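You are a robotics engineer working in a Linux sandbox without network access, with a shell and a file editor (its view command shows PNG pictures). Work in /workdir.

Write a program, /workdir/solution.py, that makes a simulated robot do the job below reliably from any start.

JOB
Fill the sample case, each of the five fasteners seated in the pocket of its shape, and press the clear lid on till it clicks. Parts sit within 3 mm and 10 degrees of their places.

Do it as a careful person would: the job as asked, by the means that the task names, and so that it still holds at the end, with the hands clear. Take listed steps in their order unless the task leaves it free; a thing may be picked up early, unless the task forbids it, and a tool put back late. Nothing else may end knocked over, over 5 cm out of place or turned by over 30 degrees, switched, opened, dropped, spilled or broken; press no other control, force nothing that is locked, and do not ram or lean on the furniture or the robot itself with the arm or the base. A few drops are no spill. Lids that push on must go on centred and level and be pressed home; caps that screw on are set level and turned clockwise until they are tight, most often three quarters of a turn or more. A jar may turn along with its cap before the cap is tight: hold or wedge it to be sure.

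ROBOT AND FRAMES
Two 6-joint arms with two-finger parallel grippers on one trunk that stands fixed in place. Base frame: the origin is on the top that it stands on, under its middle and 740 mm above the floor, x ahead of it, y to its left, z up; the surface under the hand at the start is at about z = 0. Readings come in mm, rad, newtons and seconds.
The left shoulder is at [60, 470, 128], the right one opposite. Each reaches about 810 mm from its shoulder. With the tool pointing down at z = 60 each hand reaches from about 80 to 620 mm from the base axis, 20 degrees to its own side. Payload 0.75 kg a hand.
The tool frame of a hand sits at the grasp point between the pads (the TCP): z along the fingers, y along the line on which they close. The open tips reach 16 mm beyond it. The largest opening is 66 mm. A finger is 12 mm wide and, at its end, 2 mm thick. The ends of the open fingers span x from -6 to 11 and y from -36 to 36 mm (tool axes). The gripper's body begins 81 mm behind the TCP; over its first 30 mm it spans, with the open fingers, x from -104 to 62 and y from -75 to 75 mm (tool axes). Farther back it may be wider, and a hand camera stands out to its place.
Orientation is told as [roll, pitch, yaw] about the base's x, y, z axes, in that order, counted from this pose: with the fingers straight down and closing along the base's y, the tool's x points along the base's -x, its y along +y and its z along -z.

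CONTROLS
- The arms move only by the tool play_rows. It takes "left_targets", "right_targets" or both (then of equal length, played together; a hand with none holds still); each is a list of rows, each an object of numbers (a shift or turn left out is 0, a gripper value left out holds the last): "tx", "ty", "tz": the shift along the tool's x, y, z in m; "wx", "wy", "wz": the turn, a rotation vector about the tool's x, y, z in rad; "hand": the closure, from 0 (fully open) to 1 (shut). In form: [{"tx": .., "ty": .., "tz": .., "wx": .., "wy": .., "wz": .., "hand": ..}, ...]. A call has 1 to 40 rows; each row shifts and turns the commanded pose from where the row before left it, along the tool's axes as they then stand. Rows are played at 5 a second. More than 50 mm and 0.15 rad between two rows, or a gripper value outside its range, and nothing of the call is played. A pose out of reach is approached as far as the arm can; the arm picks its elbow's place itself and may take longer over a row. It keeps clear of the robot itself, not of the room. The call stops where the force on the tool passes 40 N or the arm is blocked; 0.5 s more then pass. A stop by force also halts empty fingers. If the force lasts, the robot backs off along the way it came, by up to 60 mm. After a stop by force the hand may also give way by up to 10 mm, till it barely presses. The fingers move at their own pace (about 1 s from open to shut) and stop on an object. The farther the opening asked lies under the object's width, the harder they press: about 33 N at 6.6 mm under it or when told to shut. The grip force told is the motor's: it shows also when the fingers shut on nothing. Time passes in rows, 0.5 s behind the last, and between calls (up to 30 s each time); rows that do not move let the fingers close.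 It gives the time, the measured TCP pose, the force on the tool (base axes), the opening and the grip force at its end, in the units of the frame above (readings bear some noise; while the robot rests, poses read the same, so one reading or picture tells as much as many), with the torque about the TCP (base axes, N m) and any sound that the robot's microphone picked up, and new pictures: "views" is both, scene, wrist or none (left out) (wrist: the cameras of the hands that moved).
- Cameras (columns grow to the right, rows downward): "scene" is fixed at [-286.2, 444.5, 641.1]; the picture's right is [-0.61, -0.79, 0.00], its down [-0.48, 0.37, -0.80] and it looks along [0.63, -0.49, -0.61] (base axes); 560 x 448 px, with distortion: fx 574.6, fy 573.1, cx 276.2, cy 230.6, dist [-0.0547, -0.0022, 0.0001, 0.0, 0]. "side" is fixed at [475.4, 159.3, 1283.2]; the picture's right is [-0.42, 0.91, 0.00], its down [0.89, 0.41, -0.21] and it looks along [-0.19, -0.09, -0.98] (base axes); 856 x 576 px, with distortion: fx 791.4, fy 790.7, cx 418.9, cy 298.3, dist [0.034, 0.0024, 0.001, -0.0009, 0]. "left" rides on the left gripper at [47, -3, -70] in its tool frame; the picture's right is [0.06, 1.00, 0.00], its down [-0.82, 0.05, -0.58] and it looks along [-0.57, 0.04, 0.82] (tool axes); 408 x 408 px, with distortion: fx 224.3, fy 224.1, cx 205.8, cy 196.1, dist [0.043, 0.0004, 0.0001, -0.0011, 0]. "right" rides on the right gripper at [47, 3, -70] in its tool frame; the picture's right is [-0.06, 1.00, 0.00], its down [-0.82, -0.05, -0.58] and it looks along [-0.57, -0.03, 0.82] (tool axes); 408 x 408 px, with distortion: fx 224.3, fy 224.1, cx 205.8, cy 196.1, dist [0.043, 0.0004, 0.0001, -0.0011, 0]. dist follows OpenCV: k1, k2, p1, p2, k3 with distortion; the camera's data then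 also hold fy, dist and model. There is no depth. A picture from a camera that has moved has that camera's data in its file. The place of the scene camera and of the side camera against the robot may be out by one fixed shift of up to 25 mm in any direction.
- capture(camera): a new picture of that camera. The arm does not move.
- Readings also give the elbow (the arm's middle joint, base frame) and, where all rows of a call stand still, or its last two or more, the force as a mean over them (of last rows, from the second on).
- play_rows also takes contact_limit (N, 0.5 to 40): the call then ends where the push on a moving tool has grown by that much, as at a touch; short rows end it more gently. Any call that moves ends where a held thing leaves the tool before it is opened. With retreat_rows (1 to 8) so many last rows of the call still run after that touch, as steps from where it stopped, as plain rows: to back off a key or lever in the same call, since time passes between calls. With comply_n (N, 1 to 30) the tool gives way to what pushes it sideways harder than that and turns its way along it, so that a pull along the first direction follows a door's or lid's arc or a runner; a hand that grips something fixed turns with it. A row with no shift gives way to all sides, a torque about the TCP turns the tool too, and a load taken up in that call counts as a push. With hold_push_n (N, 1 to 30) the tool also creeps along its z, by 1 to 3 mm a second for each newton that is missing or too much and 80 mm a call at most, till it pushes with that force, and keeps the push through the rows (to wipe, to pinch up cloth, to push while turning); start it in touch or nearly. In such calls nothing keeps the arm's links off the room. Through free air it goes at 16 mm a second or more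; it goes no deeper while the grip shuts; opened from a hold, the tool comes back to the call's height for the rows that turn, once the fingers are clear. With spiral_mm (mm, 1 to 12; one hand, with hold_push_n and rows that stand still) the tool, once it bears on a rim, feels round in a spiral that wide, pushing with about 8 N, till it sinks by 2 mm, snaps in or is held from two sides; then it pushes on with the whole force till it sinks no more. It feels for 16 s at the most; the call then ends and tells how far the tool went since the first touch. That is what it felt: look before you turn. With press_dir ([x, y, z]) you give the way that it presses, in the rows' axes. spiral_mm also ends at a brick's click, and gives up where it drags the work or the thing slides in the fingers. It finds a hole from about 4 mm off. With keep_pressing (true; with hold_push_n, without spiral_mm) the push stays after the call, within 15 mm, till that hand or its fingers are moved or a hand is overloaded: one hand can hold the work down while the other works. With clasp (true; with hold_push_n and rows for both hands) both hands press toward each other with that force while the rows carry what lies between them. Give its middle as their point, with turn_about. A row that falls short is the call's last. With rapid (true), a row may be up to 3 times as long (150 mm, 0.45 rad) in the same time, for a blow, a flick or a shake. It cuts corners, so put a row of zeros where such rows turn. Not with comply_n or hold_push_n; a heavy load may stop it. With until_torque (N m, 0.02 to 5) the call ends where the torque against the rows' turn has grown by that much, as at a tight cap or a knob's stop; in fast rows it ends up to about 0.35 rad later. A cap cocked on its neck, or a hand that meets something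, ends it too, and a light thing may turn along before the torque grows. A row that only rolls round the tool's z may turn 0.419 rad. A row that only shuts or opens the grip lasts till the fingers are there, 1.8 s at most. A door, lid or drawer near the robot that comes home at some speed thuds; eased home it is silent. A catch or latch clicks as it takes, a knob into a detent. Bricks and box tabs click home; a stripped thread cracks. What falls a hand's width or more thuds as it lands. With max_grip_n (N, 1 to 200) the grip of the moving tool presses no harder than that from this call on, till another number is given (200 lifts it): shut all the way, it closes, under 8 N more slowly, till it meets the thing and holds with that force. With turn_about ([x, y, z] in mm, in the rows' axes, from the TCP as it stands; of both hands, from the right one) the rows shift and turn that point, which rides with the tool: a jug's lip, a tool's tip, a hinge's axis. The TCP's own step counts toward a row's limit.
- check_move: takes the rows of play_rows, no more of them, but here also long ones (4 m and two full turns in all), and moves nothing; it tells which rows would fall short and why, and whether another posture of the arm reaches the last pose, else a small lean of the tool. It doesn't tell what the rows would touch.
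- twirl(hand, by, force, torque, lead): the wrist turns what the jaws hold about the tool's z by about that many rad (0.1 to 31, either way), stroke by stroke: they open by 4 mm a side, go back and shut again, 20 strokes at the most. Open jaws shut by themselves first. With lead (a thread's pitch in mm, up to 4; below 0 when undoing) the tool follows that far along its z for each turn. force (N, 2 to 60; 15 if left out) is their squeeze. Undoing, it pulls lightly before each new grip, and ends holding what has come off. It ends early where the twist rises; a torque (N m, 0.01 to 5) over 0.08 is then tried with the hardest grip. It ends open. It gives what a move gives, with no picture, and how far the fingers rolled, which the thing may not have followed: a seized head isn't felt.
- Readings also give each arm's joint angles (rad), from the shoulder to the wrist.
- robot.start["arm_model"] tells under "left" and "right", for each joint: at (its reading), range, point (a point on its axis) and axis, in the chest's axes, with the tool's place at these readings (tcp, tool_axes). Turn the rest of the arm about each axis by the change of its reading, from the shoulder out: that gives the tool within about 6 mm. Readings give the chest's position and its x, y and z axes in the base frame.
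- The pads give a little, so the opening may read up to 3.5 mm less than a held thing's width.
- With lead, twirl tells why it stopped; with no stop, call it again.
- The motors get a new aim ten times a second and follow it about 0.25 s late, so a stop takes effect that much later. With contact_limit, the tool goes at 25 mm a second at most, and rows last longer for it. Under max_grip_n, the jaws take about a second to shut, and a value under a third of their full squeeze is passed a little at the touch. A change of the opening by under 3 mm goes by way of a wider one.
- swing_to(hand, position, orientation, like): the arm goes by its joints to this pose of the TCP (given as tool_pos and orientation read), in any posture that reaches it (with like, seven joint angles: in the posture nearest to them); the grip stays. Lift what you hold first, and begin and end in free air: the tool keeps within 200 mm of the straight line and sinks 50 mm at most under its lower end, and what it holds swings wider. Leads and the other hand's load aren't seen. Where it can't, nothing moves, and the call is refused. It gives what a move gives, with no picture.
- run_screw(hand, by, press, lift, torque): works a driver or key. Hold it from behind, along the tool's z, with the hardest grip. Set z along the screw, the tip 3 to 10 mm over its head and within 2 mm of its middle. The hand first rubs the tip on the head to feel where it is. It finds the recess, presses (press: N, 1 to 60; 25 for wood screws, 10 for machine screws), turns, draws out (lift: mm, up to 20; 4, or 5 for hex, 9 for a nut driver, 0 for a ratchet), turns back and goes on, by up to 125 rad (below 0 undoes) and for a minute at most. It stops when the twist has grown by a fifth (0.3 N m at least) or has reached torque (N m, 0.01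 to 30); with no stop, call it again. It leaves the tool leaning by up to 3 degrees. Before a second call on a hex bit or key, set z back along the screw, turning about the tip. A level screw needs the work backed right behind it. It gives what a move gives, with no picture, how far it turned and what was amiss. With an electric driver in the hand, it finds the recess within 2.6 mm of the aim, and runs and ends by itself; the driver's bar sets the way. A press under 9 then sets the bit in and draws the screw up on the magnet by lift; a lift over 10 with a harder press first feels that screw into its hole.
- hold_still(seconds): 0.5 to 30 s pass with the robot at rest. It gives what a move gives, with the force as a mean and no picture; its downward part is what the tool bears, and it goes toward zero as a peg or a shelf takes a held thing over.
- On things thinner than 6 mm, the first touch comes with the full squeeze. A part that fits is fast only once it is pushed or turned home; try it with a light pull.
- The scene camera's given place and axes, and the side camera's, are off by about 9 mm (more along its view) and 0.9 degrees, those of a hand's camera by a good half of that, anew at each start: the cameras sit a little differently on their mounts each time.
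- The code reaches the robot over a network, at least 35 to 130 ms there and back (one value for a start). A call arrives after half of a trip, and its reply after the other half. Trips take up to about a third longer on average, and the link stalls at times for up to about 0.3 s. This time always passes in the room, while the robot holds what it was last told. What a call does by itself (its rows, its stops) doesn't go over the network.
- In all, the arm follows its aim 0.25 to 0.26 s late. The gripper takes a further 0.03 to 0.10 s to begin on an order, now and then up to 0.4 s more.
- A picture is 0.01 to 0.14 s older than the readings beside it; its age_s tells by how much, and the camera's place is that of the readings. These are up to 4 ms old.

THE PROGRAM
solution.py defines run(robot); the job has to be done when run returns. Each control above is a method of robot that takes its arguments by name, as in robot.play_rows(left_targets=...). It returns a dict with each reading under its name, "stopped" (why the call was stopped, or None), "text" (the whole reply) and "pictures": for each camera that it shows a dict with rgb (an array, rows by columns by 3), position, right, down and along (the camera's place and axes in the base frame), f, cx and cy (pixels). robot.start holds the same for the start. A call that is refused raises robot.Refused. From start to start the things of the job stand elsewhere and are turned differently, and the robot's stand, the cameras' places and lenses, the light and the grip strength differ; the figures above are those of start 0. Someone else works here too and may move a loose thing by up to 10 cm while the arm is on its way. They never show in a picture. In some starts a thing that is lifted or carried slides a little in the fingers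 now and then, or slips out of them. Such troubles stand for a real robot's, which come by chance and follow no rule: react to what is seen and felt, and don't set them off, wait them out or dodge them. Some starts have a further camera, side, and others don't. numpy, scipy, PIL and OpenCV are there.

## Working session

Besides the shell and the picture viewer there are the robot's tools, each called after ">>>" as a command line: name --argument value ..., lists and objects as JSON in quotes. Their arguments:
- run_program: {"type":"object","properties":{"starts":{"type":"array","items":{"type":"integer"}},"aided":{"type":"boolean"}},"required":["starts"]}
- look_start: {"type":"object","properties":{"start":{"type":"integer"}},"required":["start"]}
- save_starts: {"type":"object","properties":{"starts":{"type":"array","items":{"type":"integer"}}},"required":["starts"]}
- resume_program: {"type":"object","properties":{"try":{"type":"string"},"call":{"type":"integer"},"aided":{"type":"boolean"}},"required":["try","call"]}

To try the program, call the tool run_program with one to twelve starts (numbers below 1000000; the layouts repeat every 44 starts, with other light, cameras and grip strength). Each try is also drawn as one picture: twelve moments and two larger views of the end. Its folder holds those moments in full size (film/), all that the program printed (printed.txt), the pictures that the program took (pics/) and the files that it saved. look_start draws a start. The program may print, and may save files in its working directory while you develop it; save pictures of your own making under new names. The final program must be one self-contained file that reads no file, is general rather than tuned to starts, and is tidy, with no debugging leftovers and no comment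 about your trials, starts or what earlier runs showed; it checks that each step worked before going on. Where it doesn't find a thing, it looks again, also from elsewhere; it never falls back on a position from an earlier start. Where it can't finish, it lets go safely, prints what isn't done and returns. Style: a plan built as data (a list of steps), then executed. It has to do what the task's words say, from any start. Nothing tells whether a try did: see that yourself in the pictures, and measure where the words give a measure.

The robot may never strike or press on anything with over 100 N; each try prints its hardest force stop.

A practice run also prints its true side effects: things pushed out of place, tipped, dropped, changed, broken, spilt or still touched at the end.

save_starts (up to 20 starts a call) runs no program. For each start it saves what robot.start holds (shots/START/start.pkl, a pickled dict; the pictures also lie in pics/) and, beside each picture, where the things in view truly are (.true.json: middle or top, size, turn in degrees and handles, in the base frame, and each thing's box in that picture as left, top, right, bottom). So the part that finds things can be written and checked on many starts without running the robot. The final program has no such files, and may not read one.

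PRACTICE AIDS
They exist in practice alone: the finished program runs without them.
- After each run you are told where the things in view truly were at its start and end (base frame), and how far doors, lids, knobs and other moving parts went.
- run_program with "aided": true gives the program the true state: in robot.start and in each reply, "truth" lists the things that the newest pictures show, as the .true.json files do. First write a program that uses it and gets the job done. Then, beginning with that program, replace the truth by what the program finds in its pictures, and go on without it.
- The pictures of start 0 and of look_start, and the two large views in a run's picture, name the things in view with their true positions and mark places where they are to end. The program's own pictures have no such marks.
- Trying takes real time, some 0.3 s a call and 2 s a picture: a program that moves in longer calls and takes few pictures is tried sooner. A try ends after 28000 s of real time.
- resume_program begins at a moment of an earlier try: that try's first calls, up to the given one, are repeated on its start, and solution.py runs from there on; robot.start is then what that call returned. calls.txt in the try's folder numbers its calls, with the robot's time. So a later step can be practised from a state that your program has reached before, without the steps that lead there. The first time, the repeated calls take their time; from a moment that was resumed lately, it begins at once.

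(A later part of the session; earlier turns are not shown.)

View /workdir/runs/054_start180/film.png

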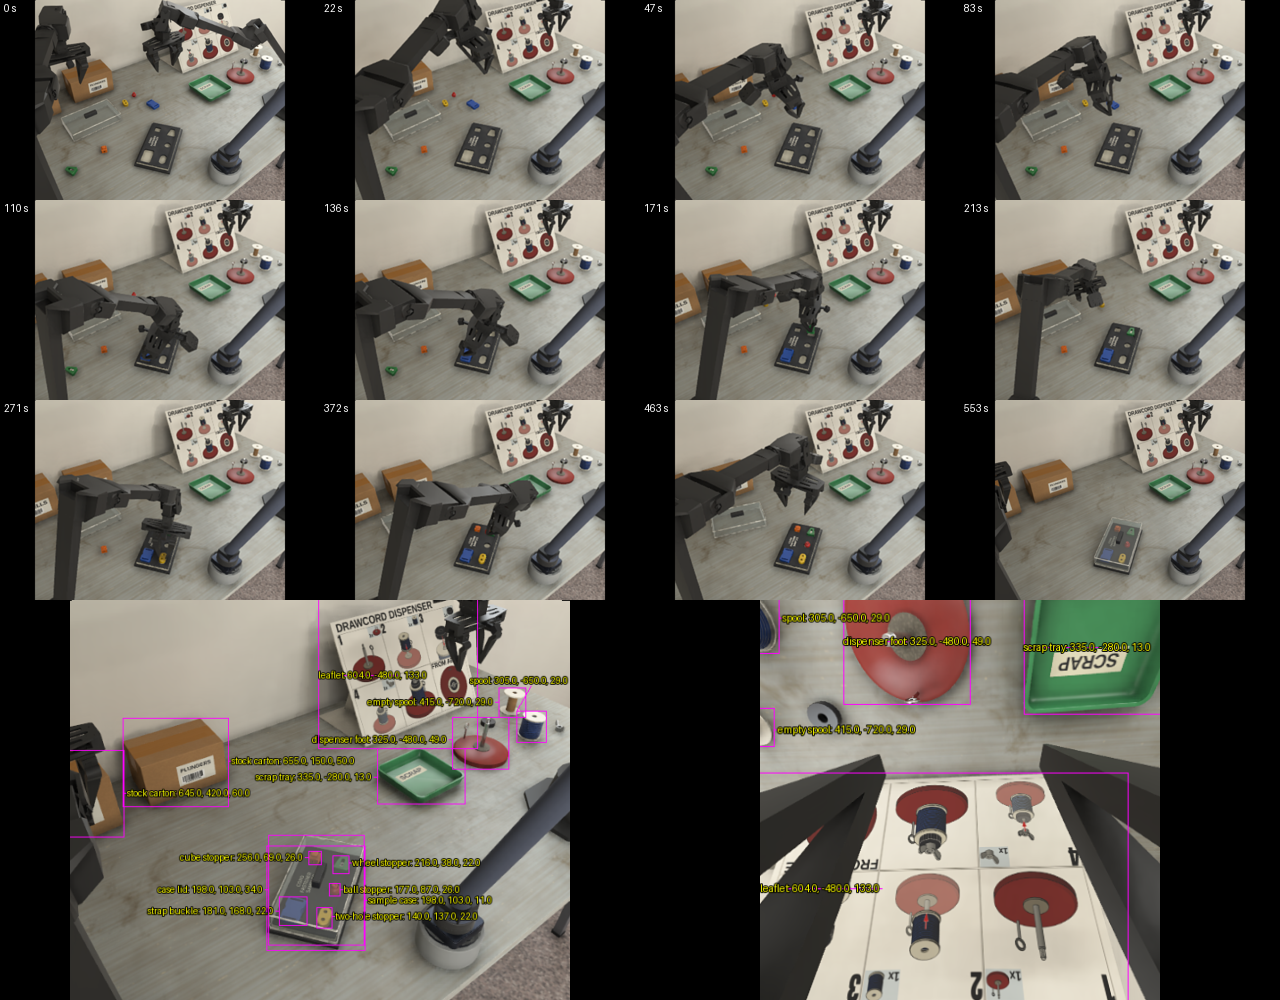

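>>> run_program --starts '[182,183,184,185,186,187,188,189,190,191,192,193]'

```text
start 182: the program ran to its end; ended at 459 s after 398 calls; force stops 0; side effects: none; picture: runs/055_start182/film.png
truly, at the start (base frame, mm): sample case middle [229.0, 63.0, 11.0], turned 14.0 degrees; two-hole stopper middle [527.0, 58.0, 7.0], turned 126.0 degrees; ball stopper middle [540.0, -1.0, 11.0], turned -81.0 degrees; wheel stopper middle [308.0, 208.0, 7.0], turned 133.0 degrees; strap buckle middle [200.0, -90.0, 7.0], turned 165.0 degrees; cube stopper middle [214.0, 204.0, 11.0], turned -108.0 degrees; case lid middle [426.0, 334.0, 25.0], turned 8.0 degrees; scrap tray middle [335.0, -280.0, 13.0], turned -90.0 degrees; stock carton middle [645.0, 420.0, 60.0], turned -88.0 degrees; stock carton middle [655.0, 150.0, 50.0], turned -93.0 degrees; dispenser foot middle [325.0, -480.0, 49.0], turned -90.0 degrees
truly, at the end (base frame, mm): sample case middle [229.0, 62.0, 11.0], turned 14.0 degrees; two-hole stopper middle [175.0, 23.0, 22.0], turned 14.0 degrees; ball stopper middle [234.0, 38.0, 26.0], turned -65.0 degrees; wheel stopper middle [295.0, 52.0, 22.0], turned 14.0 degrees; strap buckle middle [162.0, 74.0, 22.0], turned 14.0 degrees; cube stopper middle [283.0, 103.0, 26.0], turned 14.0 degrees; case lid middle [229.0, 62.0, 34.0], turned 14.0 degrees; dispenser foot middle [325.0, -480.0, 49.0], turned -90.0 degrees; scrap tray middle [335.0, -280.0, 13.0], turned -90.0 degrees; leaflet middle [604.0, -480.0, 133.0], turned -90.0 degrees; spool middle [305.0, -650.0, 29.0], turned -90.0 degrees; stock carton middle [645.0, 420.0, 60.0], turned -88.0 degrees; empty spool middle [415.0, -720.0, 29.0], turned -90.0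 degrees; stock carton middle [655.0, 150.0, 50.0], turned -93.0 degrees
The case is filled and its lid has clicked home.

start 183: the program ran to its end; ended at 574 s after 476 calls; force stops 0; side effects: none; picture: runs/055_start183/film.png
truly, at the start (base frame, mm): sample case middle [275.0, 130.0, 11.0], turned -102.0 degrees; two-hole stopper middle [433.0, -80.0, 7.0], turned 77.0 degrees; ball stopper middle [265.0, -78.0, 11.0], turned 135.0 degrees; wheel stopper middle [390.0, 269.0, 7.0], turned -112.0 degrees; strap buckle middle [99.0, -57.0, 7.0], turned -7.0 degrees; cube stopper middle [147.0, 170.0, 11.0], turned 19.0 degrees; case lid middle [507.0, 177.0, 25.0], turned 90.0 degrees; scrap tray middle [335.0, -280.0, 13.0], turned -90.0 degrees; stock carton middle [655.0, 150.0, 50.0], turned -93.0 degrees
truly, at the end (base frame, mm): sample case middle [274.0, 129.0, 11.0], turned -102.0 degrees; two-hole stopper middle [261.0, 195.0, 22.0], turned 79.0 degrees; ball stopper middle [249.0, 136.0, 26.0], turned -120.0 degrees; wheel stopper middle [236.0, 74.0, 22.0], turned -101.0 degrees; strap buckle middle [312.0, 185.0, 22.0], turned -101.0 degrees; cube stopper middle [287.0, 64.0, 26.0], turned 78.0 degrees; case lid middle [274.0, 129.0, 34.0], turned -102.0 degrees; dispenser foot middle [325.0, -480.0, 49.0], turned -90.0 degrees; scrap tray middle [335.0, -280.0, 13.0], turned -90.0 degrees; leaflet middle [604.0, -480.0, 133.0], turned -90.0 degrees; spool middle [305.0, -650.0, 29.0], turned -90.0 degrees; stock carton middle [645.0, 420.0, 60.0], turned -88.0 degrees; empty spool middle [415.0, -720.0, 29.0], turned -90.0 degrees; stock carton middle [655.0, 150.0, 50.0], turned -93.0 degrees
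seat the two-hole: the case isn't where it was
The case is filled and its lid has clicked home.

start 184: the program ran to its end; ended at 529 s after 420 calls; force stops 0; side effects: none; picture: runs/055_start184/film.png
truly, at the start (base frame, mm): sample case middle [242.0, 169.0, 11.0], turned -87.0 degrees; two-hole stopper middle [170.0, -97.0, 7.0], turned 148.0 degrees; ball stopper middle [108.0, 52.0, 11.0], turned -61.0 degrees; wheel stopper middle [134.0, 188.0, 7.0], turned 30.0 degrees; strap buckle middle [287.0, -114.0, 7.0], turned -64.0 degrees; cube stopper middle [365.0, 131.0, 11.0], turned -117.0 degrees; case lid middle [398.0, 320.0, 25.0], turned -77.0 degrees; leaflet middle [554.0, -480.0, 133.0], turned -90.0 degrees; dispenser foot middle [275.0, -480.0, 49.0], turned -90.0 degrees; spool middle [255.0, -650.0, 29.0], turned -90.0 degrees; scrap tray middle [285.0, -280.0, 13.0], turned -90.0 degrees; empty spool middle [365.0, -720.0, 29.0], turned -90.0 degrees; stock carton middle [595.0, 420.0, 60.0], turned -88.0 degrees; stock carton middle [605.0, 150.0, 50.0], turned -93.0 degrees
truly, at the end (base frame, mm): sample case middle [242.0, 170.0, 11.0], turned -87.0 degrees; two-hole stopper middle [212.0, 231.0, 22.0], turned -87.0 degrees; ball stopper middle [215.0, 170.0, 26.0], turned -155.0 degrees; wheel stopper middle [219.0, 107.0, 22.0], turned -86.0 degrees; strap buckle middle [264.0, 234.0, 22.0], turned -87.0 degrees; cube stopper middle [271.0, 110.0, 26.0], turned -87.0 degrees; case lid middle [242.0, 170.0, 34.0], turned 93.0 degrees; leaflet middle [554.0, -480.0, 133.0], turned -90.0 degrees; dispenser foot middle [275.0, -480.0, 49.0], turned -90.0 degrees; stock carton middle [595.0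, 420.0, 60.0], turned -88.0 degrees; scrap tray middle [285.0, -280.0, 13.0], turned -90.0 degrees; spool middle [255.0, -650.0, 29.0], turned -90.0 degrees; empty spool middle [365.0, -720.0, 29.0], turned -90.0 degrees; stock carton middle [605.0, 150.0, 50.0], turned -93.0 degrees
seat the wheel: the wheel isn't where it was
The case is filled and its lid has clicked home.

start 185: the program ran to its end; ended at 527 s after 421 calls; force stops 0; side effects: none; picture: runs/055_start185/film.png
truly, at the start (base frame, mm): sample case middle [108.0, 277.0, 11.0], turned -97.0 degrees; two-hole stopper middle [102.0, 36.0, 7.0], turned 91.0 degrees; ball stopper middle [240.0, 40.0, 11.0], turned 154.0 degrees; wheel stopper middle [315.0, 365.0, 7.0], turned 10.0 degrees; strap buckle middle [335.0, 202.0, 7.0], turned 100.0 degrees; cube stopper middle [248.0, 155.0, 11.0], turned 23.0 degrees; case lid middle [413.0, 40.0, 25.0], turned 110.0 degrees; leaflet middle [554.0, -430.0, 133.0], turned -90.0 degrees; dispenser foot middle [275.0, -430.0, 49.0], turned -90.0 degrees; spool middle [255.0, -600.0, 29.0], turned -90.0 degrees; empty spool middle [365.0, -670.0, 29.0], turned -90.0 degrees; stock carton middle [595.0, 470.0, 60.0], turned -88.0 degrees; scrap tray middle [285.0, -230.0, 13.0], turned -90.0 degrees; stock carton middle [605.0, 200.0, 50.0], turned -93.0 degrees
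truly, at the end (base frame, mm): sample case middle [114.0, 239.0, 11.0], turned -97.0 degrees; two-hole stopper middle [96.0, 304.0, 22.0], turned 82.0 degrees; ball stopper middle [89.0, 244.0, 26.0], turned -142.0 degrees; wheel stopper middle [81.0, 181.0, 22.0], turned -96.0 degrees; strap buckle middle [148.0, 297.0, 22.0], turned 84.0 degrees; cube stopper middle [132.0, 175.0, 26.0], turned 173.0 degrees; case lid middle [114.0, 239.0, 34.0], turned -97.0 degrees; leaflet middle [554.0, -430.0, 133.0], turned -90.0 degrees; dispenser foot middle [275.0, -430.0, 49.0], turned -90.0 degrees; stock carton middle [595.0, 470.0, 60.0], turned -88.0 degrees; spool middle [255.0, -600.0, 29.0], turned -90.0 degrees; scrap tray middle [285.0, -230.0, 13.0], turned -90.0 degrees; empty spool middle [365.0, -670.0, 29.0], turned -90.0 degrees; stock carton middle [605.0, 200.0, 50.0], turned -93.0 degrees
The case is filled and its lid has clicked home.

start 186: the program ran to its end; ended at 476 s after 412 calls; force stops 0; side effects: none; picture: runs/055_start186/film.png
truly, at the start (base frame, mm): sample case middle [241.0, 163.0, 11.0], turned -39.0 degrees; two-hole stopper middle [362.0, -18.0, 7.0], turned 94.0 degrees; ball stopper middle [298.0, -64.0, 11.0], turned 118.0 degrees; wheel stopper middle [331.0, 351.0, 7.0], turned -66.0 degrees; strap buckle middle [242.0, -9.0, 7.0], turned 64.0 degrees; cube stopper middle [393.0, 229.0, 11.0], turned -115.0 degrees; case lid middle [485.0, 51.0, 25.0], turned -83.0 degrees; scrap tray middle [335.0, -280.0, 13.0], turned -90.0 degrees; stock carton middle [655.0, 150.0, 50.0], turned -93.0 degrees
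truly, at the end (base frame, mm): sample case middle [240.0, 162.0, 11.0], turned -39.0 degrees; two-hole stopper middle [176.0, 181.0, 22.0], turned -40.0 degrees; ball stopper middle [223.0, 142.0, 26.0], turned 170.0 degrees; wheel stopper middle [272.0, 103.0, 22.0], turned -39.0 degrees; strap buckle middle [208.0, 221.0, 22.0], turned -39.0 degrees; cube stopper middle [304.0, 143.0, 26.0], turned 51.0 degrees; case lid middle [240.0, 162.0, 34.0], turned 141.0 degrees; dispenser foot middle [325.0, -480.0, 49.0], turned -90.0 degrees; scrap tray middle [335.0, -280.0, 13.0], turned -90.0 degrees; leaflet middle [604.0, -480.0, 133.0], turned -90.0 degrees; spool middle [305.0, -650.0, 29.0], turned -90.0 degrees; stock carton middle [645.0, 420.0, 60.0], turned -88.0 degrees; empty spool middle [415.0, -720.0, 29.0], turned -90.0 degrees; stock carton middle [655.0, 150.0, 50.0], turned -93.0 degrees
The case is filled and its lid has clicked home.

start 187: the program ran to its end; ended at 626 s after 471 calls; force stops 0; side effects: none; picture: runs/055_start187/film.png
truly, at the start (base frame, mm): sample case middle [117.0, 287.0, 11.0], turned -32.0 degrees; two-hole stopper middle [250.0, 69.0, 7.0], turned 174.0 degrees; ball stopper middle [263.0, 283.0, 11.0], turned 136.0 degrees; wheel stopper middle [439.0, 307.0, 7.0], turned -25.0 degrees; strap buckle middle [372.0, -144.0, 7.0], turned -102.0 degrees; cube stopper middle [242.0, 143.0, 11.0], turned 170.0 degrees; case lid middle [368.0, 127.0, 25.0], turned -94.0 degrees; scrap tray middle [335.0, -280.0, 13.0], turned -90.0 degrees; stock carton middle [645.0, 420.0, 60.0], turned -88.0 degrees; stock carton middle [655.0, 150.0, 50.0], turned -93.0 degrees
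truly, at the end (base frame, mm): sample case middle [119.0, 252.0, 11.0], turned -32.0 degrees; two-hole stopper middle [52.0, 263.0, 22.0], turned 148.0 degrees; ball stopper middle [105.0, 231.0, 26.0], turned 92.0 degrees; wheel stopper middle [157.0, 198.0, 22.0], turned -31.0 degrees; strap buckle middle [79.0, 307.0, 22.0], turned 148.0 degrees; cube stopper middle [185.0, 242.0, 26.0], turned -32.0 degrees; case lid middle [119.0, 252.0, 34.0], turned 148.0 degrees; dispenser foot middle [325.0, -480.0, 49.0], turned -90.0 degrees; scrap tray middle [335.0, -280.0, 13.0], turned -90.0 degrees; leaflet middle [604.0, -480.0, 133.0], turned -90.0 degrees; spool middle [305.0, -650.0, 29.0], turned -90.0 degrees; stock carton middle [645.0, 420.0, 60.0], turned -88.0 degrees; stock carton middle [655.0, 150.0, 50.0], turned -93.0 degrees
press the lid on: stopped in row 10 (left hand): the held thing left the tool; the commanded pose is now the measured one
The case is filled and its lid has clicked home.

start 188: the program ran to its end; ended at 530 s after 438 calls; force stops 0; side effects: none; picture: runs/055_start188/film.png
truly, at the start (base frame, mm): sample case middle [217.0, 92.0, 11.0], turned 178.0 degrees; two-hole stopper middle [280.0, -87.0, 7.0], turned 129.0 degrees; ball stopper middle [260.0, 249.0, 11.0], turned 57.0 degrees; wheel stopper middle [370.0, 337.0, 7.0], turned -176.0 degrees; strap buckle middle [502.0, -31.0, 7.0], turned 125.0 degrees; cube stopper middle [447.0, 362.0, 11.0], turned -127.0 degrees; case lid middle [496.0, 136.0, 25.0], turned -94.0 degrees; scrap tray middle [335.0, -280.0, 13.0], turned -90.0 degrees; stock carton middle [655.0, 150.0, 50.0], turned -93.0 degrees
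truly, at the end (base frame, mm): sample case middle [217.0, 93.0, 11.0], turned 178.0 degrees; two-hole stopper middle [279.0, 117.0, 22.0], turned 179.0 degrees; ball stopper middle [217.0, 120.0, 26.0], turned -129.0 degrees; wheel stopper middle [156.0, 121.0, 22.0], turned 179.0 degrees; strap buckle middle [278.0, 65.0, 22.0], turned 178.0 degrees; cube stopper middle [154.0, 70.0, 26.0], turned 178.0 degrees; case lid middle [217.0, 93.0, 34.0], turned -2.0 degrees; dispenser foot middle [325.0, -480.0, 49.0], turned -90.0 degrees; scrap tray middle [335.0, -280.0, 13.0], turned -90.0 degrees; leaflet middle [604.0, -480.0, 133.0], turned -90.0 degrees; spool middle [305.0, -650.0, 29.0], turned -90.0 degrees; stock carton middle [645.0, 420.0, 60.0], turned -88.0 degrees; empty spool middle [415.0, -720.0, 29.0], turned -90.0 degrees; stock carton middle [655.0, 150.0, 50.0], turned -93.0 degrees
The case is filled and its lid has clicked home.

start 189: the program ran to its end; ended at 515 s after 409 calls; force stops 0; side effects: none; picture: runs/055_start189/film.png
truly, at the start (base frame, mm): sample case middle [201.0, 193.0, 11.0], turned -179.0 degrees; two-hole stopper middle [245.0, 7.0, 7.0], turned -147.0 degrees; ball stopper middle [399.0, -47.0, 11.0], turned 44.0 degrees; wheel stopper middle [415.0, 263.0, 7.0], turned 92.0 degrees; strap buckle middle [97.0, 52.0, 7.0], turned 93.0 degrees; cube stopper middle [351.0, -32.0, 11.0], turned -104.0 degrees; case lid middle [443.0, 111.0, 25.0], turned 148.0 degrees; scrap tray middle [335.0, -280.0, 13.0], turned -90.0 degrees; stock carton middle [655.0, 150.0, 50.0], turned -93.0 degrees
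truly, at the end (base frame, mm): sample case middle [201.0, 192.0, 11.0], turned -178.0 degrees; two-hole stopper middle [262.0, 219.0, 22.0], turned 2.0 degrees; ball stopper middle [200.0, 218.0, 26.0], turned -72.0 degrees; wheel stopper middle [139.0, 217.0, 22.0], turned -178.0 degrees; strap buckle middle [263.0, 168.0, 22.0], turned 1.0 degrees; cube stopper middle [140.0, 165.0, 26.0], turned -178.0 degrees; case lid middle [201.0, 192.0, 34.0], turned -178.0 degrees; dispenser foot middle [325.0, -480.0, 49.0], turned -90.0 degrees; scrap tray middle [335.0, -280.0, 13.0], turned -90.0 degrees; leaflet middle [604.0, -480.0, 133.0], turned -90.0 degrees; spool middle [305.0, -650.0, 29.0], turned -90.0 degrees; stock carton middle [645.0, 420.0, 60.0], turned -88.0 degrees; empty spool middle [415.0, -720.0, 29.0], turned -90.0 degrees; stock carton middle [655.0, 150.0, 50.0], turned -93.0 degrees
The case is filled and its lid has clicked home.

start 190: the program ran to its end; ended at 599 s after 509 calls; force stops 0; side effects: none; picture: runs/055_start190/film.png
truly, at the start (base frame, mm): sample case middle [254.0, 177.0, 11.0], turned -77.0 degrees; two-hole stopper middle [93.0, 11.0, 7.0], turned 129.0 degrees; ball stopper middle [197.0, -21.0, 11.0], turned 31.0 degrees; wheel stopper middle [335.0, 437.0, 7.0], turned -78.0 degrees; strap buckle middle [491.0, -79.0, 7.0], turned 8.0 degrees; cube stopper middle [530.0, 314.0, 11.0], turned -102.0 degrees; case lid middle [436.0, 221.0, 25.0], turned -97.0 degrees; scrap tray middle [335.0, -280.0, 13.0], turned -90.0 degrees; stock carton middle [645.0, 420.0, 60.0], turned -88.0 degrees; stock carton middle [655.0, 150.0, 50.0], turned -93.0 degrees
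truly, at the end (base frame, mm): sample case middle [254.0, 176.0, 11.0], turned -77.0 degrees; two-hole stopper middle [215.0, 230.0, 22.0], turned 103.0 degrees; ball stopper middle [229.0, 171.0, 26.0], turned 142.0 degrees; wheel stopper middle [243.0, 109.0, 22.0], turned -76.0 degrees; strap buckle middle [265.0, 242.0, 22.0], turned -77.0 degrees; cube stopper middle [294.0, 122.0, 26.0], turned 104.0 degrees; case lid middle [254.0, 176.0, 34.0], turned 103.0 degrees; dispenser foot middle [325.0, -480.0, 49.0], turned -90.0 degrees; scrap tray middle [335.0, -280.0, 13.0], turned -90.0 degrees; leaflet middle [604.0, -480.0, 133.0], turned -90.0 degrees; spool middle [305.0, -650.0, 29.0], turned -90.0 degrees; stock carton middle [645.0, 420.0, 60.0], turned -88.0 degrees; empty spool middle [415.0, -720.0, 29.0], turned -90.0 degrees; stock carton middle [655.0, 150.0, 50.0], turned -93.0 degrees
seat the wheel: the wheel isn't where it was
seat the ball: the case isn't where it was
seat the ball: the case isn't where it was
The case is filled and its lid has clicked home.

start 191: the program ran to its end; ended at 561 s after 450 calls; force stops 0; side effects: none; picture: runs/055_start191/film.png
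truly, at the start (base frame, mm): sample case middle [204.0, 94.0, 11.0], turned -10.0 degrees; two-hole stopper middle [337.0, -125.0, 7.0], turned -155.0 degrees; ball stopper middle [431.0, 32.0, 11.0], turned -172.0 degrees; wheel stopper middle [189.0, 384.0, 7.0], turned -93.0 degrees; strap buckle middle [499.0, 59.0, 7.0], turned -62.0 degrees; cube stopper middle [319.0, 417.0, 11.0], turned 75.0 degrees; case lid middle [435.0, 256.0, 25.0], turned -72.0 degrees; spool middle [305.0, -650.0, 29.0], turned -90.0 degrees; empty spool middle [415.0, -720.0, 29.0], turned -90.0 degrees; dispenser foot middle [325.0, -480.0, 49.0], turned -90.0 degrees; leaflet middle [604.0, -480.0, 133.0], turned -90.0 degrees; scrap tray middle [335.0, -280.0, 13.0], turned -90.0 degrees; stock carton middle [645.0, 420.0, 60.0], turned -88.0 degrees
truly, at the end (base frame, mm): sample case middle [205.0, 93.0, 11.0], turned -10.0 degrees; two-hole stopper middle [139.0, 78.0, 22.0], turned 170.0 degrees; ball stopper middle [201.0, 67.0, 26.0], turned -136.0 degrees; wheel stopper middle [262.0, 57.0, 22.0], turned -10.0 degrees; strap buckle middle [148.0, 129.0, 22.0], turned 171.0 degrees; cube stopper middle [270.0, 109.0, 26.0], turned 170.0 degrees; case lid middle [205.0, 93.0, 34.0], turned 170.0 degrees; dispenser foot middle [325.0, -480.0, 49.0], turned -90.0 degrees; scrap tray middle [335.0, -280.0, 13.0], turned -90.0 degrees; leaflet middle [604.0, -480.0, 133.0], turned -90.0 degrees; spool middle [305.0, -650.0, 29.0], turned -90.0 degrees; stock carton middle [645.0, 420.0, 60.0], turned -88.0 degrees; empty spool middle [415.0, -720.0, 29.0], turned -90.0 degrees; stock carton middle [655.0, 150.0, 50.0], turned -93.0 degrees
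The case is filled and its lid has clicked home.

start 192: the program ran to its end; ended at 499 s after 420 calls; force stops 0; side effects: none; picture: runs/055_start192/film.png
truly, at the start (base frame, mm): sample case middle [376.0, 332.0, 11.0], turned -145.0 degrees; two-hole stopper middle [168.0, -12.0, 7.0], turned 87.0 degrees; ball stopper middle [189.0, 139.0, 11.0], turned -12.0 degrees; wheel stopper middle [217.0, 41.0, 7.0], turned 26.0 degrees; strap buckle middle [201.0, -115.0, 7.0], turned -107.0 degrees; cube stopper middle [228.0, 223.0, 11.0], turned -162.0 degrees; case lid middle [371.0, 125.0, 25.0], turned 178.0 degrees; leaflet middle [554.0, -480.0, 133.0], turned -90.0 degrees; dispenser foot middle [275.0, -480.0, 49.0], turned -90.0 degrees; spool middle [255.0, -650.0, 29.0], turned -90.0 degrees; scrap tray middle [285.0, -280.0, 13.0], turned -90.0 degrees; empty spool middle [365.0, -720.0, 29.0], turned -90.0 degrees; stock carton middle [595.0, 420.0, 60.0], turned -88.0 degrees
truly, at the end (base frame, mm): sample case middle [374.0, 334.0, 11.0], turned -145.0 degrees; two-hole stopper middle [409.0, 391.0, 22.0], turned 36.0 degrees; ball stopper middle [358.0, 356.0, 26.0], turned -169.0 degrees; wheel stopper middle [307.0, 319.0, 22.0], turned -144.0 degrees; strap buckle middle [439.0, 348.0, 22.0], turned 35.0 degrees; cube stopper middle [337.0, 277.0, 26.0], turned -144.0 degrees; case lid middle [374.0, 334.0, 34.0], turned 35.0 degrees; leaflet middle [554.0, -480.0, 133.0], turned -90.0 degrees; dispenser foot middle [275.0, -480.0, 49.0], turned -90.0 degrees; stock carton middle [595.0, 420.0, 60.0], turned -88.0 degrees; scrap tray middle [285.0, -280.0, 13.0], turned -90.0 degrees; spool middle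 [255.0, -650.0, 29.0], turned -90.0 degrees; empty spool middle [365.0, -720.0, 29.0], turned -90.0 degrees; stock carton middle [605.0, 150.0, 50.0], turned -93.0 degrees
The case is filled and its lid has clicked home.

start 193: the program ran to its end; ended at 543 s after 440 calls; force stops 0; side effects: none; picture: runs/055_start193/film.png
truly, at the start (base frame, mm): sample case middle [199.0, 199.0, 11.0], turned 11.0 degrees; two-hole stopper middle [371.0, -131.0, 7.0], turned -152.0 degrees; ball stopper middle [423.0, 191.0, 11.0], turned 173.0 degrees; wheel stopper middle [275.0, 351.0, 7.0], turned 10.0 degrees; strap buckle middle [207.0, 37.0, 7.0], turned -106.0 degrees; cube stopper middle [420.0, 328.0, 11.0], turned -147.0 degrees; case lid middle [440.0, 52.0, 25.0], turned 112.0 degrees; scrap tray middle [335.0, -280.0, 13.0], turned -90.0 degrees; stock carton middle [655.0, 150.0, 50.0], turned -93.0 degrees
truly, at the end (base frame, mm): sample case middle [199.0, 199.0, 11.0], turned 11.0 degrees; two-hole stopper middle [143.0, 162.0, 22.0], turned -169.0 degrees; ball stopper middle [203.0, 175.0, 26.0], turned -132.0 degrees; wheel stopper middle [264.0, 186.0, 22.0], turned 11.0 degrees; strap buckle middle [134.0, 214.0, 22.0], turned -169.0 degrees; cube stopper middle [255.0, 237.0, 26.0], turned 10.0 degrees; case lid middle [199.0, 199.0, 34.0], turned 11.0 degrees; dispenser foot middle [325.0, -480.0, 49.0], turned -90.0 degrees; scrap tray middle [335.0, -280.0, 13.0], turned -90.0 degrees; leaflet middle [604.0, -480.0, 133.0], turned -90.0 degrees; spool middle [305.0, -650.0, 29.0], turned -90.0 degrees; stock carton middle [645.0, 420.0, 60.0], turned -88.0 degrees; empty spool middle [415.0, -720.0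, 29.0], turned -90.0 degrees; stock carton middle [655.0, 150.0, 50.0], turned -93.0 degrees
seat the wheel: the wheel isn't where it was
The case is filled and its lid has clicked home.
```

```bash
cd /workdir && cat > /tmp/meas3.py <<'EOF'
import numpy as np
D={
182:[(229,62,11,14),(175,23,22,14),(234,38,26,-65),(295,52,22,14),(162,74,22,14),(283,103,26,14),(229,62,34,14)],
183:[(274,129,11,-102),(261,195,22,79),(249,136,26,-120),(236,74,22,-101),(312,185,22,-101),(287,64,26,78),(274,129,34,-102)],
184:[(242,170,11,-87),(212,231,22,-87),(215,170,26,-155),(219,107,22,-86),(264,234,22,-87),(271,110,26,-87),(242,170,34,93)],
185:[(114,239,11,-97),(96,304,22,82),(89,244,26,-142),(81,181,22,-96),(148,297,22,84),(132,175,26,173),(114,239,34,-97)],
186:[(240,162,11,-39),(176,181,22,-40),(223,142,26,170),(272,103,22,-39),(208,221,22,-39),(304,143,26,51),(240,162,34,141)],
187:[(119,252,11,-32),(52,263,22,148),(105,231,26,92),(157,198,22,-31),(79,307,22,148),(185,242,26,-32),(119,252,34,148)],
188:[(217,93,11,178),(279,117,22,179),(217,120,26,-129),(156,121,22,179),(278,65,22,178),(154,70,26,178),(217,93,34,-2)],
189:[(201,192,11,-178),(262,219,22,2),(200,218,26,-72),(139,217,22,-178),(263,168,22,1),(140,165,26,-178),(201,192,34,-178)],
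190:[(254,176,11,-77),(215,230,22,103),(229,171,26,142),(243,109,22,-76),(265,242,22,-77),(294,122,26,104),(254,176,34,103)],
191:[(205,93,11,-10),(139,78,22,170),(201,67,26,-136),(262,57,22,-10),(148,129,22,171),(270,109,26,170),(205,93,34,170)],
192:[(374,334,11,-145),(409,391,22,36),(358,356,26,-169),(307,319,22,-144),(439,348,22,35),(337,277,26,-144),(374,334,34,35)],
193:[(199,199,11,11),(143,162,22,-169),(203,175,26,-132),(264,186,22,11),(134,214,22,-169),(255,237,26,10),(199,199,34,11)]}
P=[(-62,-26,180),(0,-26,0),(62,-26,360),(-62,26,180),(62,26,90),(0,0,180)]
for s,r in D.items():
    c=r[0]; a=np.radians(c[3]); R=np.array([[np.cos(a),np.sin(a)],[-np.sin(a),np.cos(a)]])
    o=[]
    for t,p in zip(r[1:],P):
        d=R@(np.array(t[:2])-c[:2])-p[:2]; y=((t[3]-c[3]+p[2]/2)%p[2]-p[2]/2) if p[2] else 0
        o.append(f"{np.hypot(*d):.1f}mm/{y:+.0f}d")
    print(s,*o)
EOF
python3 /tmp/meas3.py; grep -n "^def \|^class \|^    def " solution.py | sed -n 75,220p; sed -n '/^def make_plan/,$p' solution.py | head -120
```

```text
182 1.2mm/+0d 1.8mm/+0d 0.5mm/+0d 1.9mm/+0d 0.8mm/+0d 0.0mm/+0d
183 0.5mm/+1d 1.7mm/+0d 0.4mm/+1d 0.8mm/+1d 1.1mm/+0d 0.0mm/+0d
184 0.9mm/+0d 1.7mm/+0d 0.4mm/+1d 1.0mm/+0d 0.6mm/+0d 0.0mm/+0d
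185 0.4mm/-1d 2.0mm/+0d 0.5mm/+1d 0.7mm/+1d 0.7mm/+0d 0.0mm/+0d
186 0.6mm/-1d 0.7mm/+0d 0.3mm/+0d 0.3mm/+0d 0.6mm/+0d 0.0mm/+0d
187 0.7mm/+0d 1.1mm/+0d 1.2mm/+1d 1.2mm/+0d 0.9mm/+0d 0.0mm/+0d
188 0.9mm/+1d 1.4mm/+0d 0.2mm/+1d 0.2mm/+0d 0.8mm/+0d 0.0mm/+0d
189 1.1mm/+0d 0.1mm/+0d 1.5mm/+0d 0.9mm/-1d 1.1mm/+0d 0.0mm/+0d
190 0.6mm/+0d 0.9mm/+0d 0.8mm/+1d 0.5mm/+0d 0.9mm/+1d 0.0mm/+0d
191 0.5mm/+0d 0.6mm/+0d 0.6mm/+0d 0.6mm/+1d 1.3mm/+0d 0.0mm/+0d
192 0.9mm/+1d 1.3mm/+0d 1.5mm/+1d 0.7mm/+0d 1.1mm/+1d 0.0mm/+0d
193 0.4mm/+0d 1.8mm/+0d 1.1mm/+0d 1.5mm/+0d 0.7mm/-1d 0.0mm/+0d
654:def tool_reading(reply, hand):
658:class Chain:
661:    def __init__(self, start, hand):
674:    def frames(self, q):
682:    def forward(self, q):
685:    def jacobian(self, q):
692:    def inverse(self, T):
717:class World:
723:    def __init__(self, chains, things):
733:    def true_tool(self, hand, joints, errors=None):
739:    def joints_for(self, hand, tool):
746:    def put(self, name, T, slide=15.0, twist=10.0):
753:    def loosen(self, name, slide, twist):
757:    def expect(self, name, hand, joints, mount):
769:    def learn(self, expected, fit):
786:class Trouble(Exception):
790:def between(A, B, share):
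796:class Arm:
802:    def __init__(self, robot, hand, world):
814:    def read(self, reply):
821:    def tool(self):
825:    def load_pose(self):
829:    def radius(self, T):
832:    def solve(self, tool):
835:    def dead_band(self):
839:    def line(self, start, end):
845:    def paced(self, path, pace):
855:    def rows(self, aims):
860:    def send(self, aims, opening=None, **options):
878:    def allows(self, path, opening):
887:    def follow(self, path, pace, opening=None):
892:    def move(self, goal, pace=12.0, opening=None):
901:    def lift(self, by):
909:    def miss(self, goal, point):
913:    def slopes(self, point):
919:    def step(self, change, rows=1):
922:    def sink(self, point, drop):
925:    def lower(self, goal, point):
933:    def trim(self, goal, point, beside, twist):
944:    def feel_round(self, point, radius):
950:    def ease_in(self, goal, point, twist):
965:    def ease_off(self, point):
972:    def set_fingers(self, opening):
980:    def look(self):
1001:def finger_points(opening):
1007:class Room:
1010:    def __init__(self, world):
1017:    def prisms(self, without=()):
1025:    def gap(points, prisms):
1028:    def clearance(self, tool, opening, prisms, load=None):
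1037:    def strain(arm, joints, spare=0.12):
1054:    def cost(self, arm, tool, opening, prisms, ample=12.0):
1061:    def route(self, arm, goal):
1081:    def ways_across(start, end):
1088:    def kept_up(arm, corners, height):
1106:def aligned(T, like, period):
1112:def hue_mask(image, colour, share=0.48):
1120:def blobs(mask, least):
1126:def extents(pixels):
1130:def poses_filling(part, rest, shot, hull):
1145:def spot_part(part, shot, masks, shelves, rest):
1159:def distinct(found, period, gap=8.0, twist=20 * DEG):
1169:def spot(name, shot, around, shelves, toppled):
1198:def coverage(shots, colour, size, level):
1213:def cartons(shots):
1219:def tray_group(shots):
1245:def levelled(T, z):
1249:def apart(A, B):
1253:def moved(A, B):
1257:def ranked(costed):
1262:class Bench:
1265:    def __init__(self, robot):
1276:    def make_way(self, arm):
1282:    def park(self, arm):
1287:    def travel(self, arm, goal, pace=42.0):
1293:    def viewpoints(self, arm, target, distance, slant, prisms):
1306:    def look_at(self, xy, distance, arms=None, unlike=(), slant=STEEP):
1329:    def spot(self, name, shot, around, toppled):
1334:    def sunk(self, T):
1339:    def fit(self, name, shot, guess, cov, start=None):
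1352:    def fit_rolled(self, shots, near, rolls, bias=0.0):
1364:    def expect(self, name, arm, shot):
1367:    def learn(self, expected, fit):
1372:    def track(self, name, arm, shot, start=None):
1381:    def observe(self, name, arm, shot, within=np.inf):
1400:    def follow_up(self, name, arm, shot):
1404:    def see_neighbours(self, name, arm, shot):
1414:    def sweep(self, names, places):
1423:    def survey(self):
1443:    def map_furniture(self):
1450:    def look_for(self, name, arms=None, unlike=()):
1461:    def leads(self, name, last):
1472:    def find(self, name, arms=None):
1487:    def see_lean(self):
1500:    def tune(self, arm):
1530:class Hold:
1536:    def __init__(self, name, arm, grip, flip, lean, skew):
1547:    def too_low(self, at):
1551:    def rest(self):
1558:def all_holds(name, arms):
1564:def toppled_holds(name, arms, at):
1575:def places(name):
1581:class Chooser:
1584:    def __init__(self, bench, name):
1595:    def cost(self, hold, at):
1603:    def homes(self, hold):
1612:    def holds(self, at):
1620:    def spots(self, hold):
1645:class Job(Bench):
1648:    def __init__(self, robot):
1654:    def reaches(self, arm, tool, opening):
1663:    def fetch(self, name):
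1683:    def grasp(self, name, hold):
1708:    def pick(self, name, hold):
1717:    def see_load(self, arm, shot, slide=0.4, twist=0.7):
1735:    def tips_over(arm):
1739:    def well_held(self, arm):
1746:    def release(arm):
1752:    def let_go(self, arm):
1757:    def set_down(self, arm):
1774:    def free_hands(self):
1779:    def recover(self):
1797:    def sight(self, arm):
1812:    def over(self, arm, place, height):
1816:    def offset(self, arm, place):
1820:    def carry(self, name):
1837:    def enter(self, arm, place):
1856:    def see_seat(self, name, arm, shot):
1868:    def crowding(self):
1875:    def draw_case(self, by):
1892:    def get_bearings(self):
1896:    def make_room(self):
1907:    def stow(self, name):
1920:    def check_filling(self):
1942:    def close(self):
1957:    def withdraw(self):
1982:def run(robot):
```

```bash
cd /workdir && sed -n 1700,2005p solution.py
```

```text
        if arm.miss(goal(0.0), TIPS)[2] < -1.2:
            arm.move(goal(0.0))
        arm.set_fingers(0.0)
        arm.hold = hold
        if not -4.5 < arm.opening - hold.width < hold.play + 2.5:
            self.release(arm)
            raise Trouble(f"the fingers missed the {name}")

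    def pick(self, name, hold):
        self.grasp(name, hold)
        arm = hold.arm
        lying, squared = inv(arm.tool) @ self.poses[name], inv(hold.tool) @ turn(z=hold.skew)
        arm.load, hold.tool = name, inv(pose(squared[:3, :3], (lying[0, 3], 0.0, lying[2, 3])))
        standing = stands(self.poses.pop(name))
        doubt = ((1.5, 1.5, 0.3), (1.0, 1.0, 3.0)) if standing else (2.0, 6.0)
        arm.load_known = self.see_load(arm, arm.look(), *doubt) and (standing or name == "ball") and not hold.skew

    def see_load(self, arm, shot, slide=0.4, twist=0.7):
        """Refits where the load sits in the hand, where it may have slipped once lifted; False if it doesn't show."""
        guess = arm.mount @ arm.load_pose
        fit = self.fit(arm.load, shot, guess, spread(slide, twist))
        if fit.share < 0.8 and raised(arm.load, shot.pose @ guess):
            if arm.load == "ball":
                slid = self.fit_rolled([shot], shot.pose @ guess, ROLLS[:17], 0.06)
            else:
                slid = self.fit(arm.load, shot, guess, spread(3.0, 8.0))
            fit = slid if slid.share > fit.share + 0.1 else fit
        if fit.share < LEAST_SHARE[arm.load]:
            return False
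        arm.hold.tool = inv(fit.T) @ arm.mount
        for piece in SCREENS[arm.load]:
            shot.hide(apply(fit.T, piece))
        return True

    @staticmethod
    def tips_over(arm):
        """How far the fingertips are above the load's underside."""
        return lowest(inv(arm.load_pose), finger_points(arm.opening))

    def well_held(self, arm):
        """Whether the load can go far enough into its place before the fingertips meet the case."""
        return arm.load_known and self.tips_over(arm) > 3.6

    # ------------------------------------------------------------ letting go

    @staticmethod
    def release(arm):
        arm.ease_off(TIPS)
        arm.load = None
        arm.set_fingers(min(max(arm.hold.opening, arm.opening + 12), FULL_OPENING))
        arm.lift(45.0)

    def let_go(self, arm):
        name, T = arm.load, arm.tool @ arm.load_pose
        self.world.put(name, T if raised(name, T) or tilt_of(T) > TOPPLED else levelled(T, 0.0))
        self.release(arm)

    def set_down(self, arm):
        """Leaves the load at a free place on the table, or else on whatever is under it."""
        def tool(at, height):
            return shift(z=height) @ at @ inv(arm.load_pose)

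        spots = Chooser(self, arm.load).spots(arm.hold)[:12]
        place = next((at for _, at in spots if self.reaches(arm, tool(at, 0.0), arm.hold.opening)), None)
        if place is None:
            place = shift(z=-lowest(arm.tool @ arm.load_pose, HULLS[arm.load])) @ arm.tool @ arm.load_pose
            arm.move(tool(place, HOVER))
        else:
            self.travel(arm, tool(place, HOVER))
            self.see_load(arm, arm.look())
            arm.move(tool(place, 14.0))
        arm.lower(tool(place, -2.0), TIPS)
        self.let_go(arm)

    def free_hands(self):
        for arm in self.arms:
            if arm.load:
                self.set_down(arm)

    def recover(self):
        """Takes note of a load that is lost, and lifts the hands clear of the things."""
        for arm in self.arms:
            if arm.load:
                with suppress(Trouble):
                    arm.set_fingers(0.0)
                if arm.opening < 0.4 * arm.hold.width:
                    self.world.put(arm.load, levelled(arm.tool @ arm.load_pose, 0.0), 60.0, 90.0)
                    self.upset.add(arm.load)
                    self.achieved.discard("checked")
                    arm.load = None
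            points = apply(arm.load_pose, HULLS[arm.load]) if arm.load else finger_points(arm.opening)
            height = lowest(arm.tool, points)
            if height < 60:
                arm.lift(70 - height)

    # ------------------------------------------------------------ bringing home

    def sight(self, arm):
        """Takes a picture; refits the load in the hand and the case under it."""
        shot = arm.look()
        if not self.see_load(arm, shot):
            arm.load_known = False
            raise Trouble(f"the {arm.load} has shifted in the hand")
        before = self.poses["case"]
        if not self.follow_up("case", arm, shot):
            self.recover()
            self.find("case", [arm])
        elif not moved(before, self.poses["case"]):
            return
        self.achieved.discard("room")
        raise Trouble("the case isn't where it was")

    def over(self, arm, place, height):
        """The tool's pose with the load so high above a place in the case."""
        return self.poses["case"] @ shift(z=height) @ place @ inv(arm.load_pose)

    def offset(self, arm, place):
        """How far the load is from a place in the case: shifts and turns."""
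        return to_vector(inv(self.poses["case"] @ place) @ arm.tool @ arm.load_pose)

    def carry(self, name):
        """Brings a thing above its place, by way of the table if it has to be taken anew; gives arm and place."""
        for _ in range(5):
            arm = self.fetch(name)
            chooser = Chooser(self, name)
            homes = chooser.homes(arm.hold) if self.well_held(arm) else []
            place = next((home for cost, home in homes if cost <= chooser.detour + 1
                          and self.reaches(arm, self.over(arm, home, 0.0), arm.hold.opening)), None)
            if place is None:
                self.set_down(arm)
                continue
            self.travel(arm, self.over(arm, place, HOVER))
            self.sight(arm)
            if self.well_held(arm) and chooser.cost(arm.hold, self.poses["case"] @ place) <= chooser.detour + 3:
                return arm, place
        raise Trouble(f"no way to the case with the {name}")

    def enter(self, arm, place):
        """Lowers the load well past the case's top, looking and correcting on the way."""
        rim, point = CASE_TOP - place[2, 3], arm.load_pose[:3, 3]
        for _ in range(3):
            arm.move(self.over(arm, place, rim + 18))
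            self.sight(arm)
            arm.move(self.over(arm, place, rim + 9), 6.0)
            arm.lower(self.over(arm, place, rim + 4), point)
            self.sight(arm)
            depth = np.clip(self.tips_over(arm) - 0.8, 3.0, 4.0)
            arm.ease_in(self.over(arm, place, rim - depth), point, 0.004 if arm.load == "lid" else 0.012)
            self.world.loosen("case", 1.0, 0.5)
            self.sight(arm)
            offset = self.offset(arm, place)
            if offset[2] < rim - 2.4 and np.linalg.norm(offset[:2]) < 3.0:
                return
        arm.load_known = False
        raise Trouble(f"the {arm.load} doesn't go in")

    def see_seat(self, name, arm, shot):
        """Whether a fastener shows seated where it was left; refines its place as a mark on the case."""
        case = self.expect("case", arm, shot)[0]
        fit = self.fit(name, shot, case @ self.seated[name], spread((1.5, 1.5, 0.3), (1.0, 1.0, 4.0)))
        seat = levelled(inv(case) @ fit.T, POCKET_FLOOR)
        if fit.share < LEAST_SHARE[name] or apart(seat, shift(*POCKETS[name][0])) > 3.0:
            return False
        self.seated[name] = seat
        return True

    # ------------------------------------------------------------ shifting the case

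    def crowding(self):
        """The shift that takes the case to where its lid passes the arms' feet; None if it needs none."""
        rim = apply(self.poses["case"], at_height(along_outline(LID, 2.0)[0], 0.0))[:, :2]
        away = min((point - arm.chain.shoulder[:2] for arm in self.arms for point in rim), key=np.linalg.norm)
        lack = FOOT_ROOM - np.linalg.norm(away)
        return shift(*(lack + 9) * unit(away)) if lack > 0 else None

    def draw_case(self, by):
        """Draws the case along the table by a bridge between two empty pockets."""
        prisms, case = self.room.prisms(["case"]), self.poses["case"]
        holds = [(hold.cost + self.room.cost(hold.arm, case @ hold.tool, hold.opening, prisms), hold)
                 for hold in all_holds("case", self.tuned)]
        for _, hold in ranked(holds):
            arm, tool = hold.arm, case @ hold.tool
            if self.reaches(arm, tool, hold.opening) and self.room.cost(arm, by @ tool, hold.opening, prisms) < np.inf:
                self.grasp("case", hold)
                self.world.put("case", by @ self.poses["case"])
                arm.move(shift(z=2) @ by @ arm.tool, 5.0)
                self.release(arm)
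                return
        raise Trouble("no way to shift the case")

    # ------------------------------------------------------------ the steps

    def get_bearings(self):
        self.survey()
        self.achieved.add("found")

    def make_room(self):
        for _ in range(3):
            self.find("case")
            by = self.crowding()
            if by is None:
                self.achieved.add("room")
                return
            self.free_hands()
            self.draw_case(by)
        raise Trouble("the case stays too near an arm's foot")

    def stow(self, name):
        arm, place = self.carry(name)
        self.enter(arm, place)
        arm.lower(self.over(arm, place, -0.6), arm.load_pose[:3, 3])
        self.let_go(arm)
        self.seated[name] = place
        self.world.loosen("case", 1.0, 0.5)
        shot = arm.look()
        shows_seated = self.track("case", arm, shot) and self.see_seat(name, arm, shot)
        if not shows_seated and not self.see_seat(name, *self.find("case")):
            del self.seated[name]
            raise Trouble(f"the {name} isn't seated")

    def check_filling(self):
        """Looks at the uncovered case till each fastener has shown seated from two sides, and the ball upright."""
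        self.free_hands()
        self.find("lid")
        if not stands(self.poses["lid"]):
            self.set_down(self.fetch("lid"))
        unlike, sightings = [], Counter()
        for _ in range(3):
            arm, shot = self.look_for("case", None, unlike) or self.find("case")
            unlike = [arm.tool]
            sightings.update(name for name in PARTS if self.see_seat(name, arm, shot))
            astray = [name for name in PARTS if sightings[name] < 2]
            if not astray:
                break
        if not astray and tilt_of(self.see_lean()) > MOST_LEAN:
            astray = ["ball"]
        for name in astray:
            del self.seated[name]
        if astray:
            raise Trouble("not seated: " + ", ".join(astray))
        self.achieved.add("checked")

    def close(self):
        arm, place = self.carry("lid")
        self.enter(arm, place)
        arm.heard_click = False
        with suppress(Trouble):
            for _ in range(30):
                if arm.force[2] > HARDEST_PRESS or arm.heard_click and self.offset(arm, place)[2] < 2.0:
                    break
                arm.sink(arm.load_pose[:3, 3], 1.5)
        if not arm.heard_click:
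            self.achieved.discard("checked")
            raise Trouble("the lid hasn't clicked home")
        self.achieved.add("closed")
        self.let_go(arm)

    def withdraw(self):
        for arm in self.arms:
            if arm.load and "closed" in self.achieved:
                self.let_go(arm)
        self.free_hands()
        for arm in self.arms:
            self.park(arm)
        self.achieved.add("clear")


# ---------------------------------------------------------------- the plan

# Steps of one stage may be taken in any order. A step waits for the results that it needs.
Step = namedtuple("Step", "stage title action arguments needs achieves")
PLAN = [
    Step(1, "find the things", Job.get_bearings, (), (), "found"),
    Step(2, "make room round the case", Job.make_room, (), ("found",), "room"),
    *(Step(3, f"seat the {name}", Job.stow, (name,), ("found",), name) for name in PARTS),
    Step(4, "check the filling", Job.check_filling, (), tuple(PARTS), "checked"),
    Step(5, "press the lid on", Job.close, (), ("checked",), "closed"),
    Step(6, "take the hands clear", Job.withdraw, (), (), "clear"),
]
TRIES = 8


def run(robot):
    """Takes the first step whose result doesn't hold, again and again, till none is left that may be tried."""
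    job, failures, troubled = Job(robot), Counter(), False
    while True:
        holds = job.achieved.union(job.seated)
        undone = [step for step in PLAN if step.achieves not in holds]
        possible = [step for step in undone if holds.issuperset(step.needs) and failures[step] < TRIES]
        if not possible:
            break
        step = min(possible, key=lambda step: (step.stage, failures[step] // 3))
        try:
            if troubled:
                job.recover()
                troubled = False
            else:
                step.action(job, *step.arguments)
        except Trouble as trouble:
            print(f"{step.title}: {trouble}")
            failures[step] += 1
            troubled = True
    if undone:
        print("Not done: " + "; ".join(step.title for step in undone))
    else:
        print("The case is filled and its lid has clicked home.")
```

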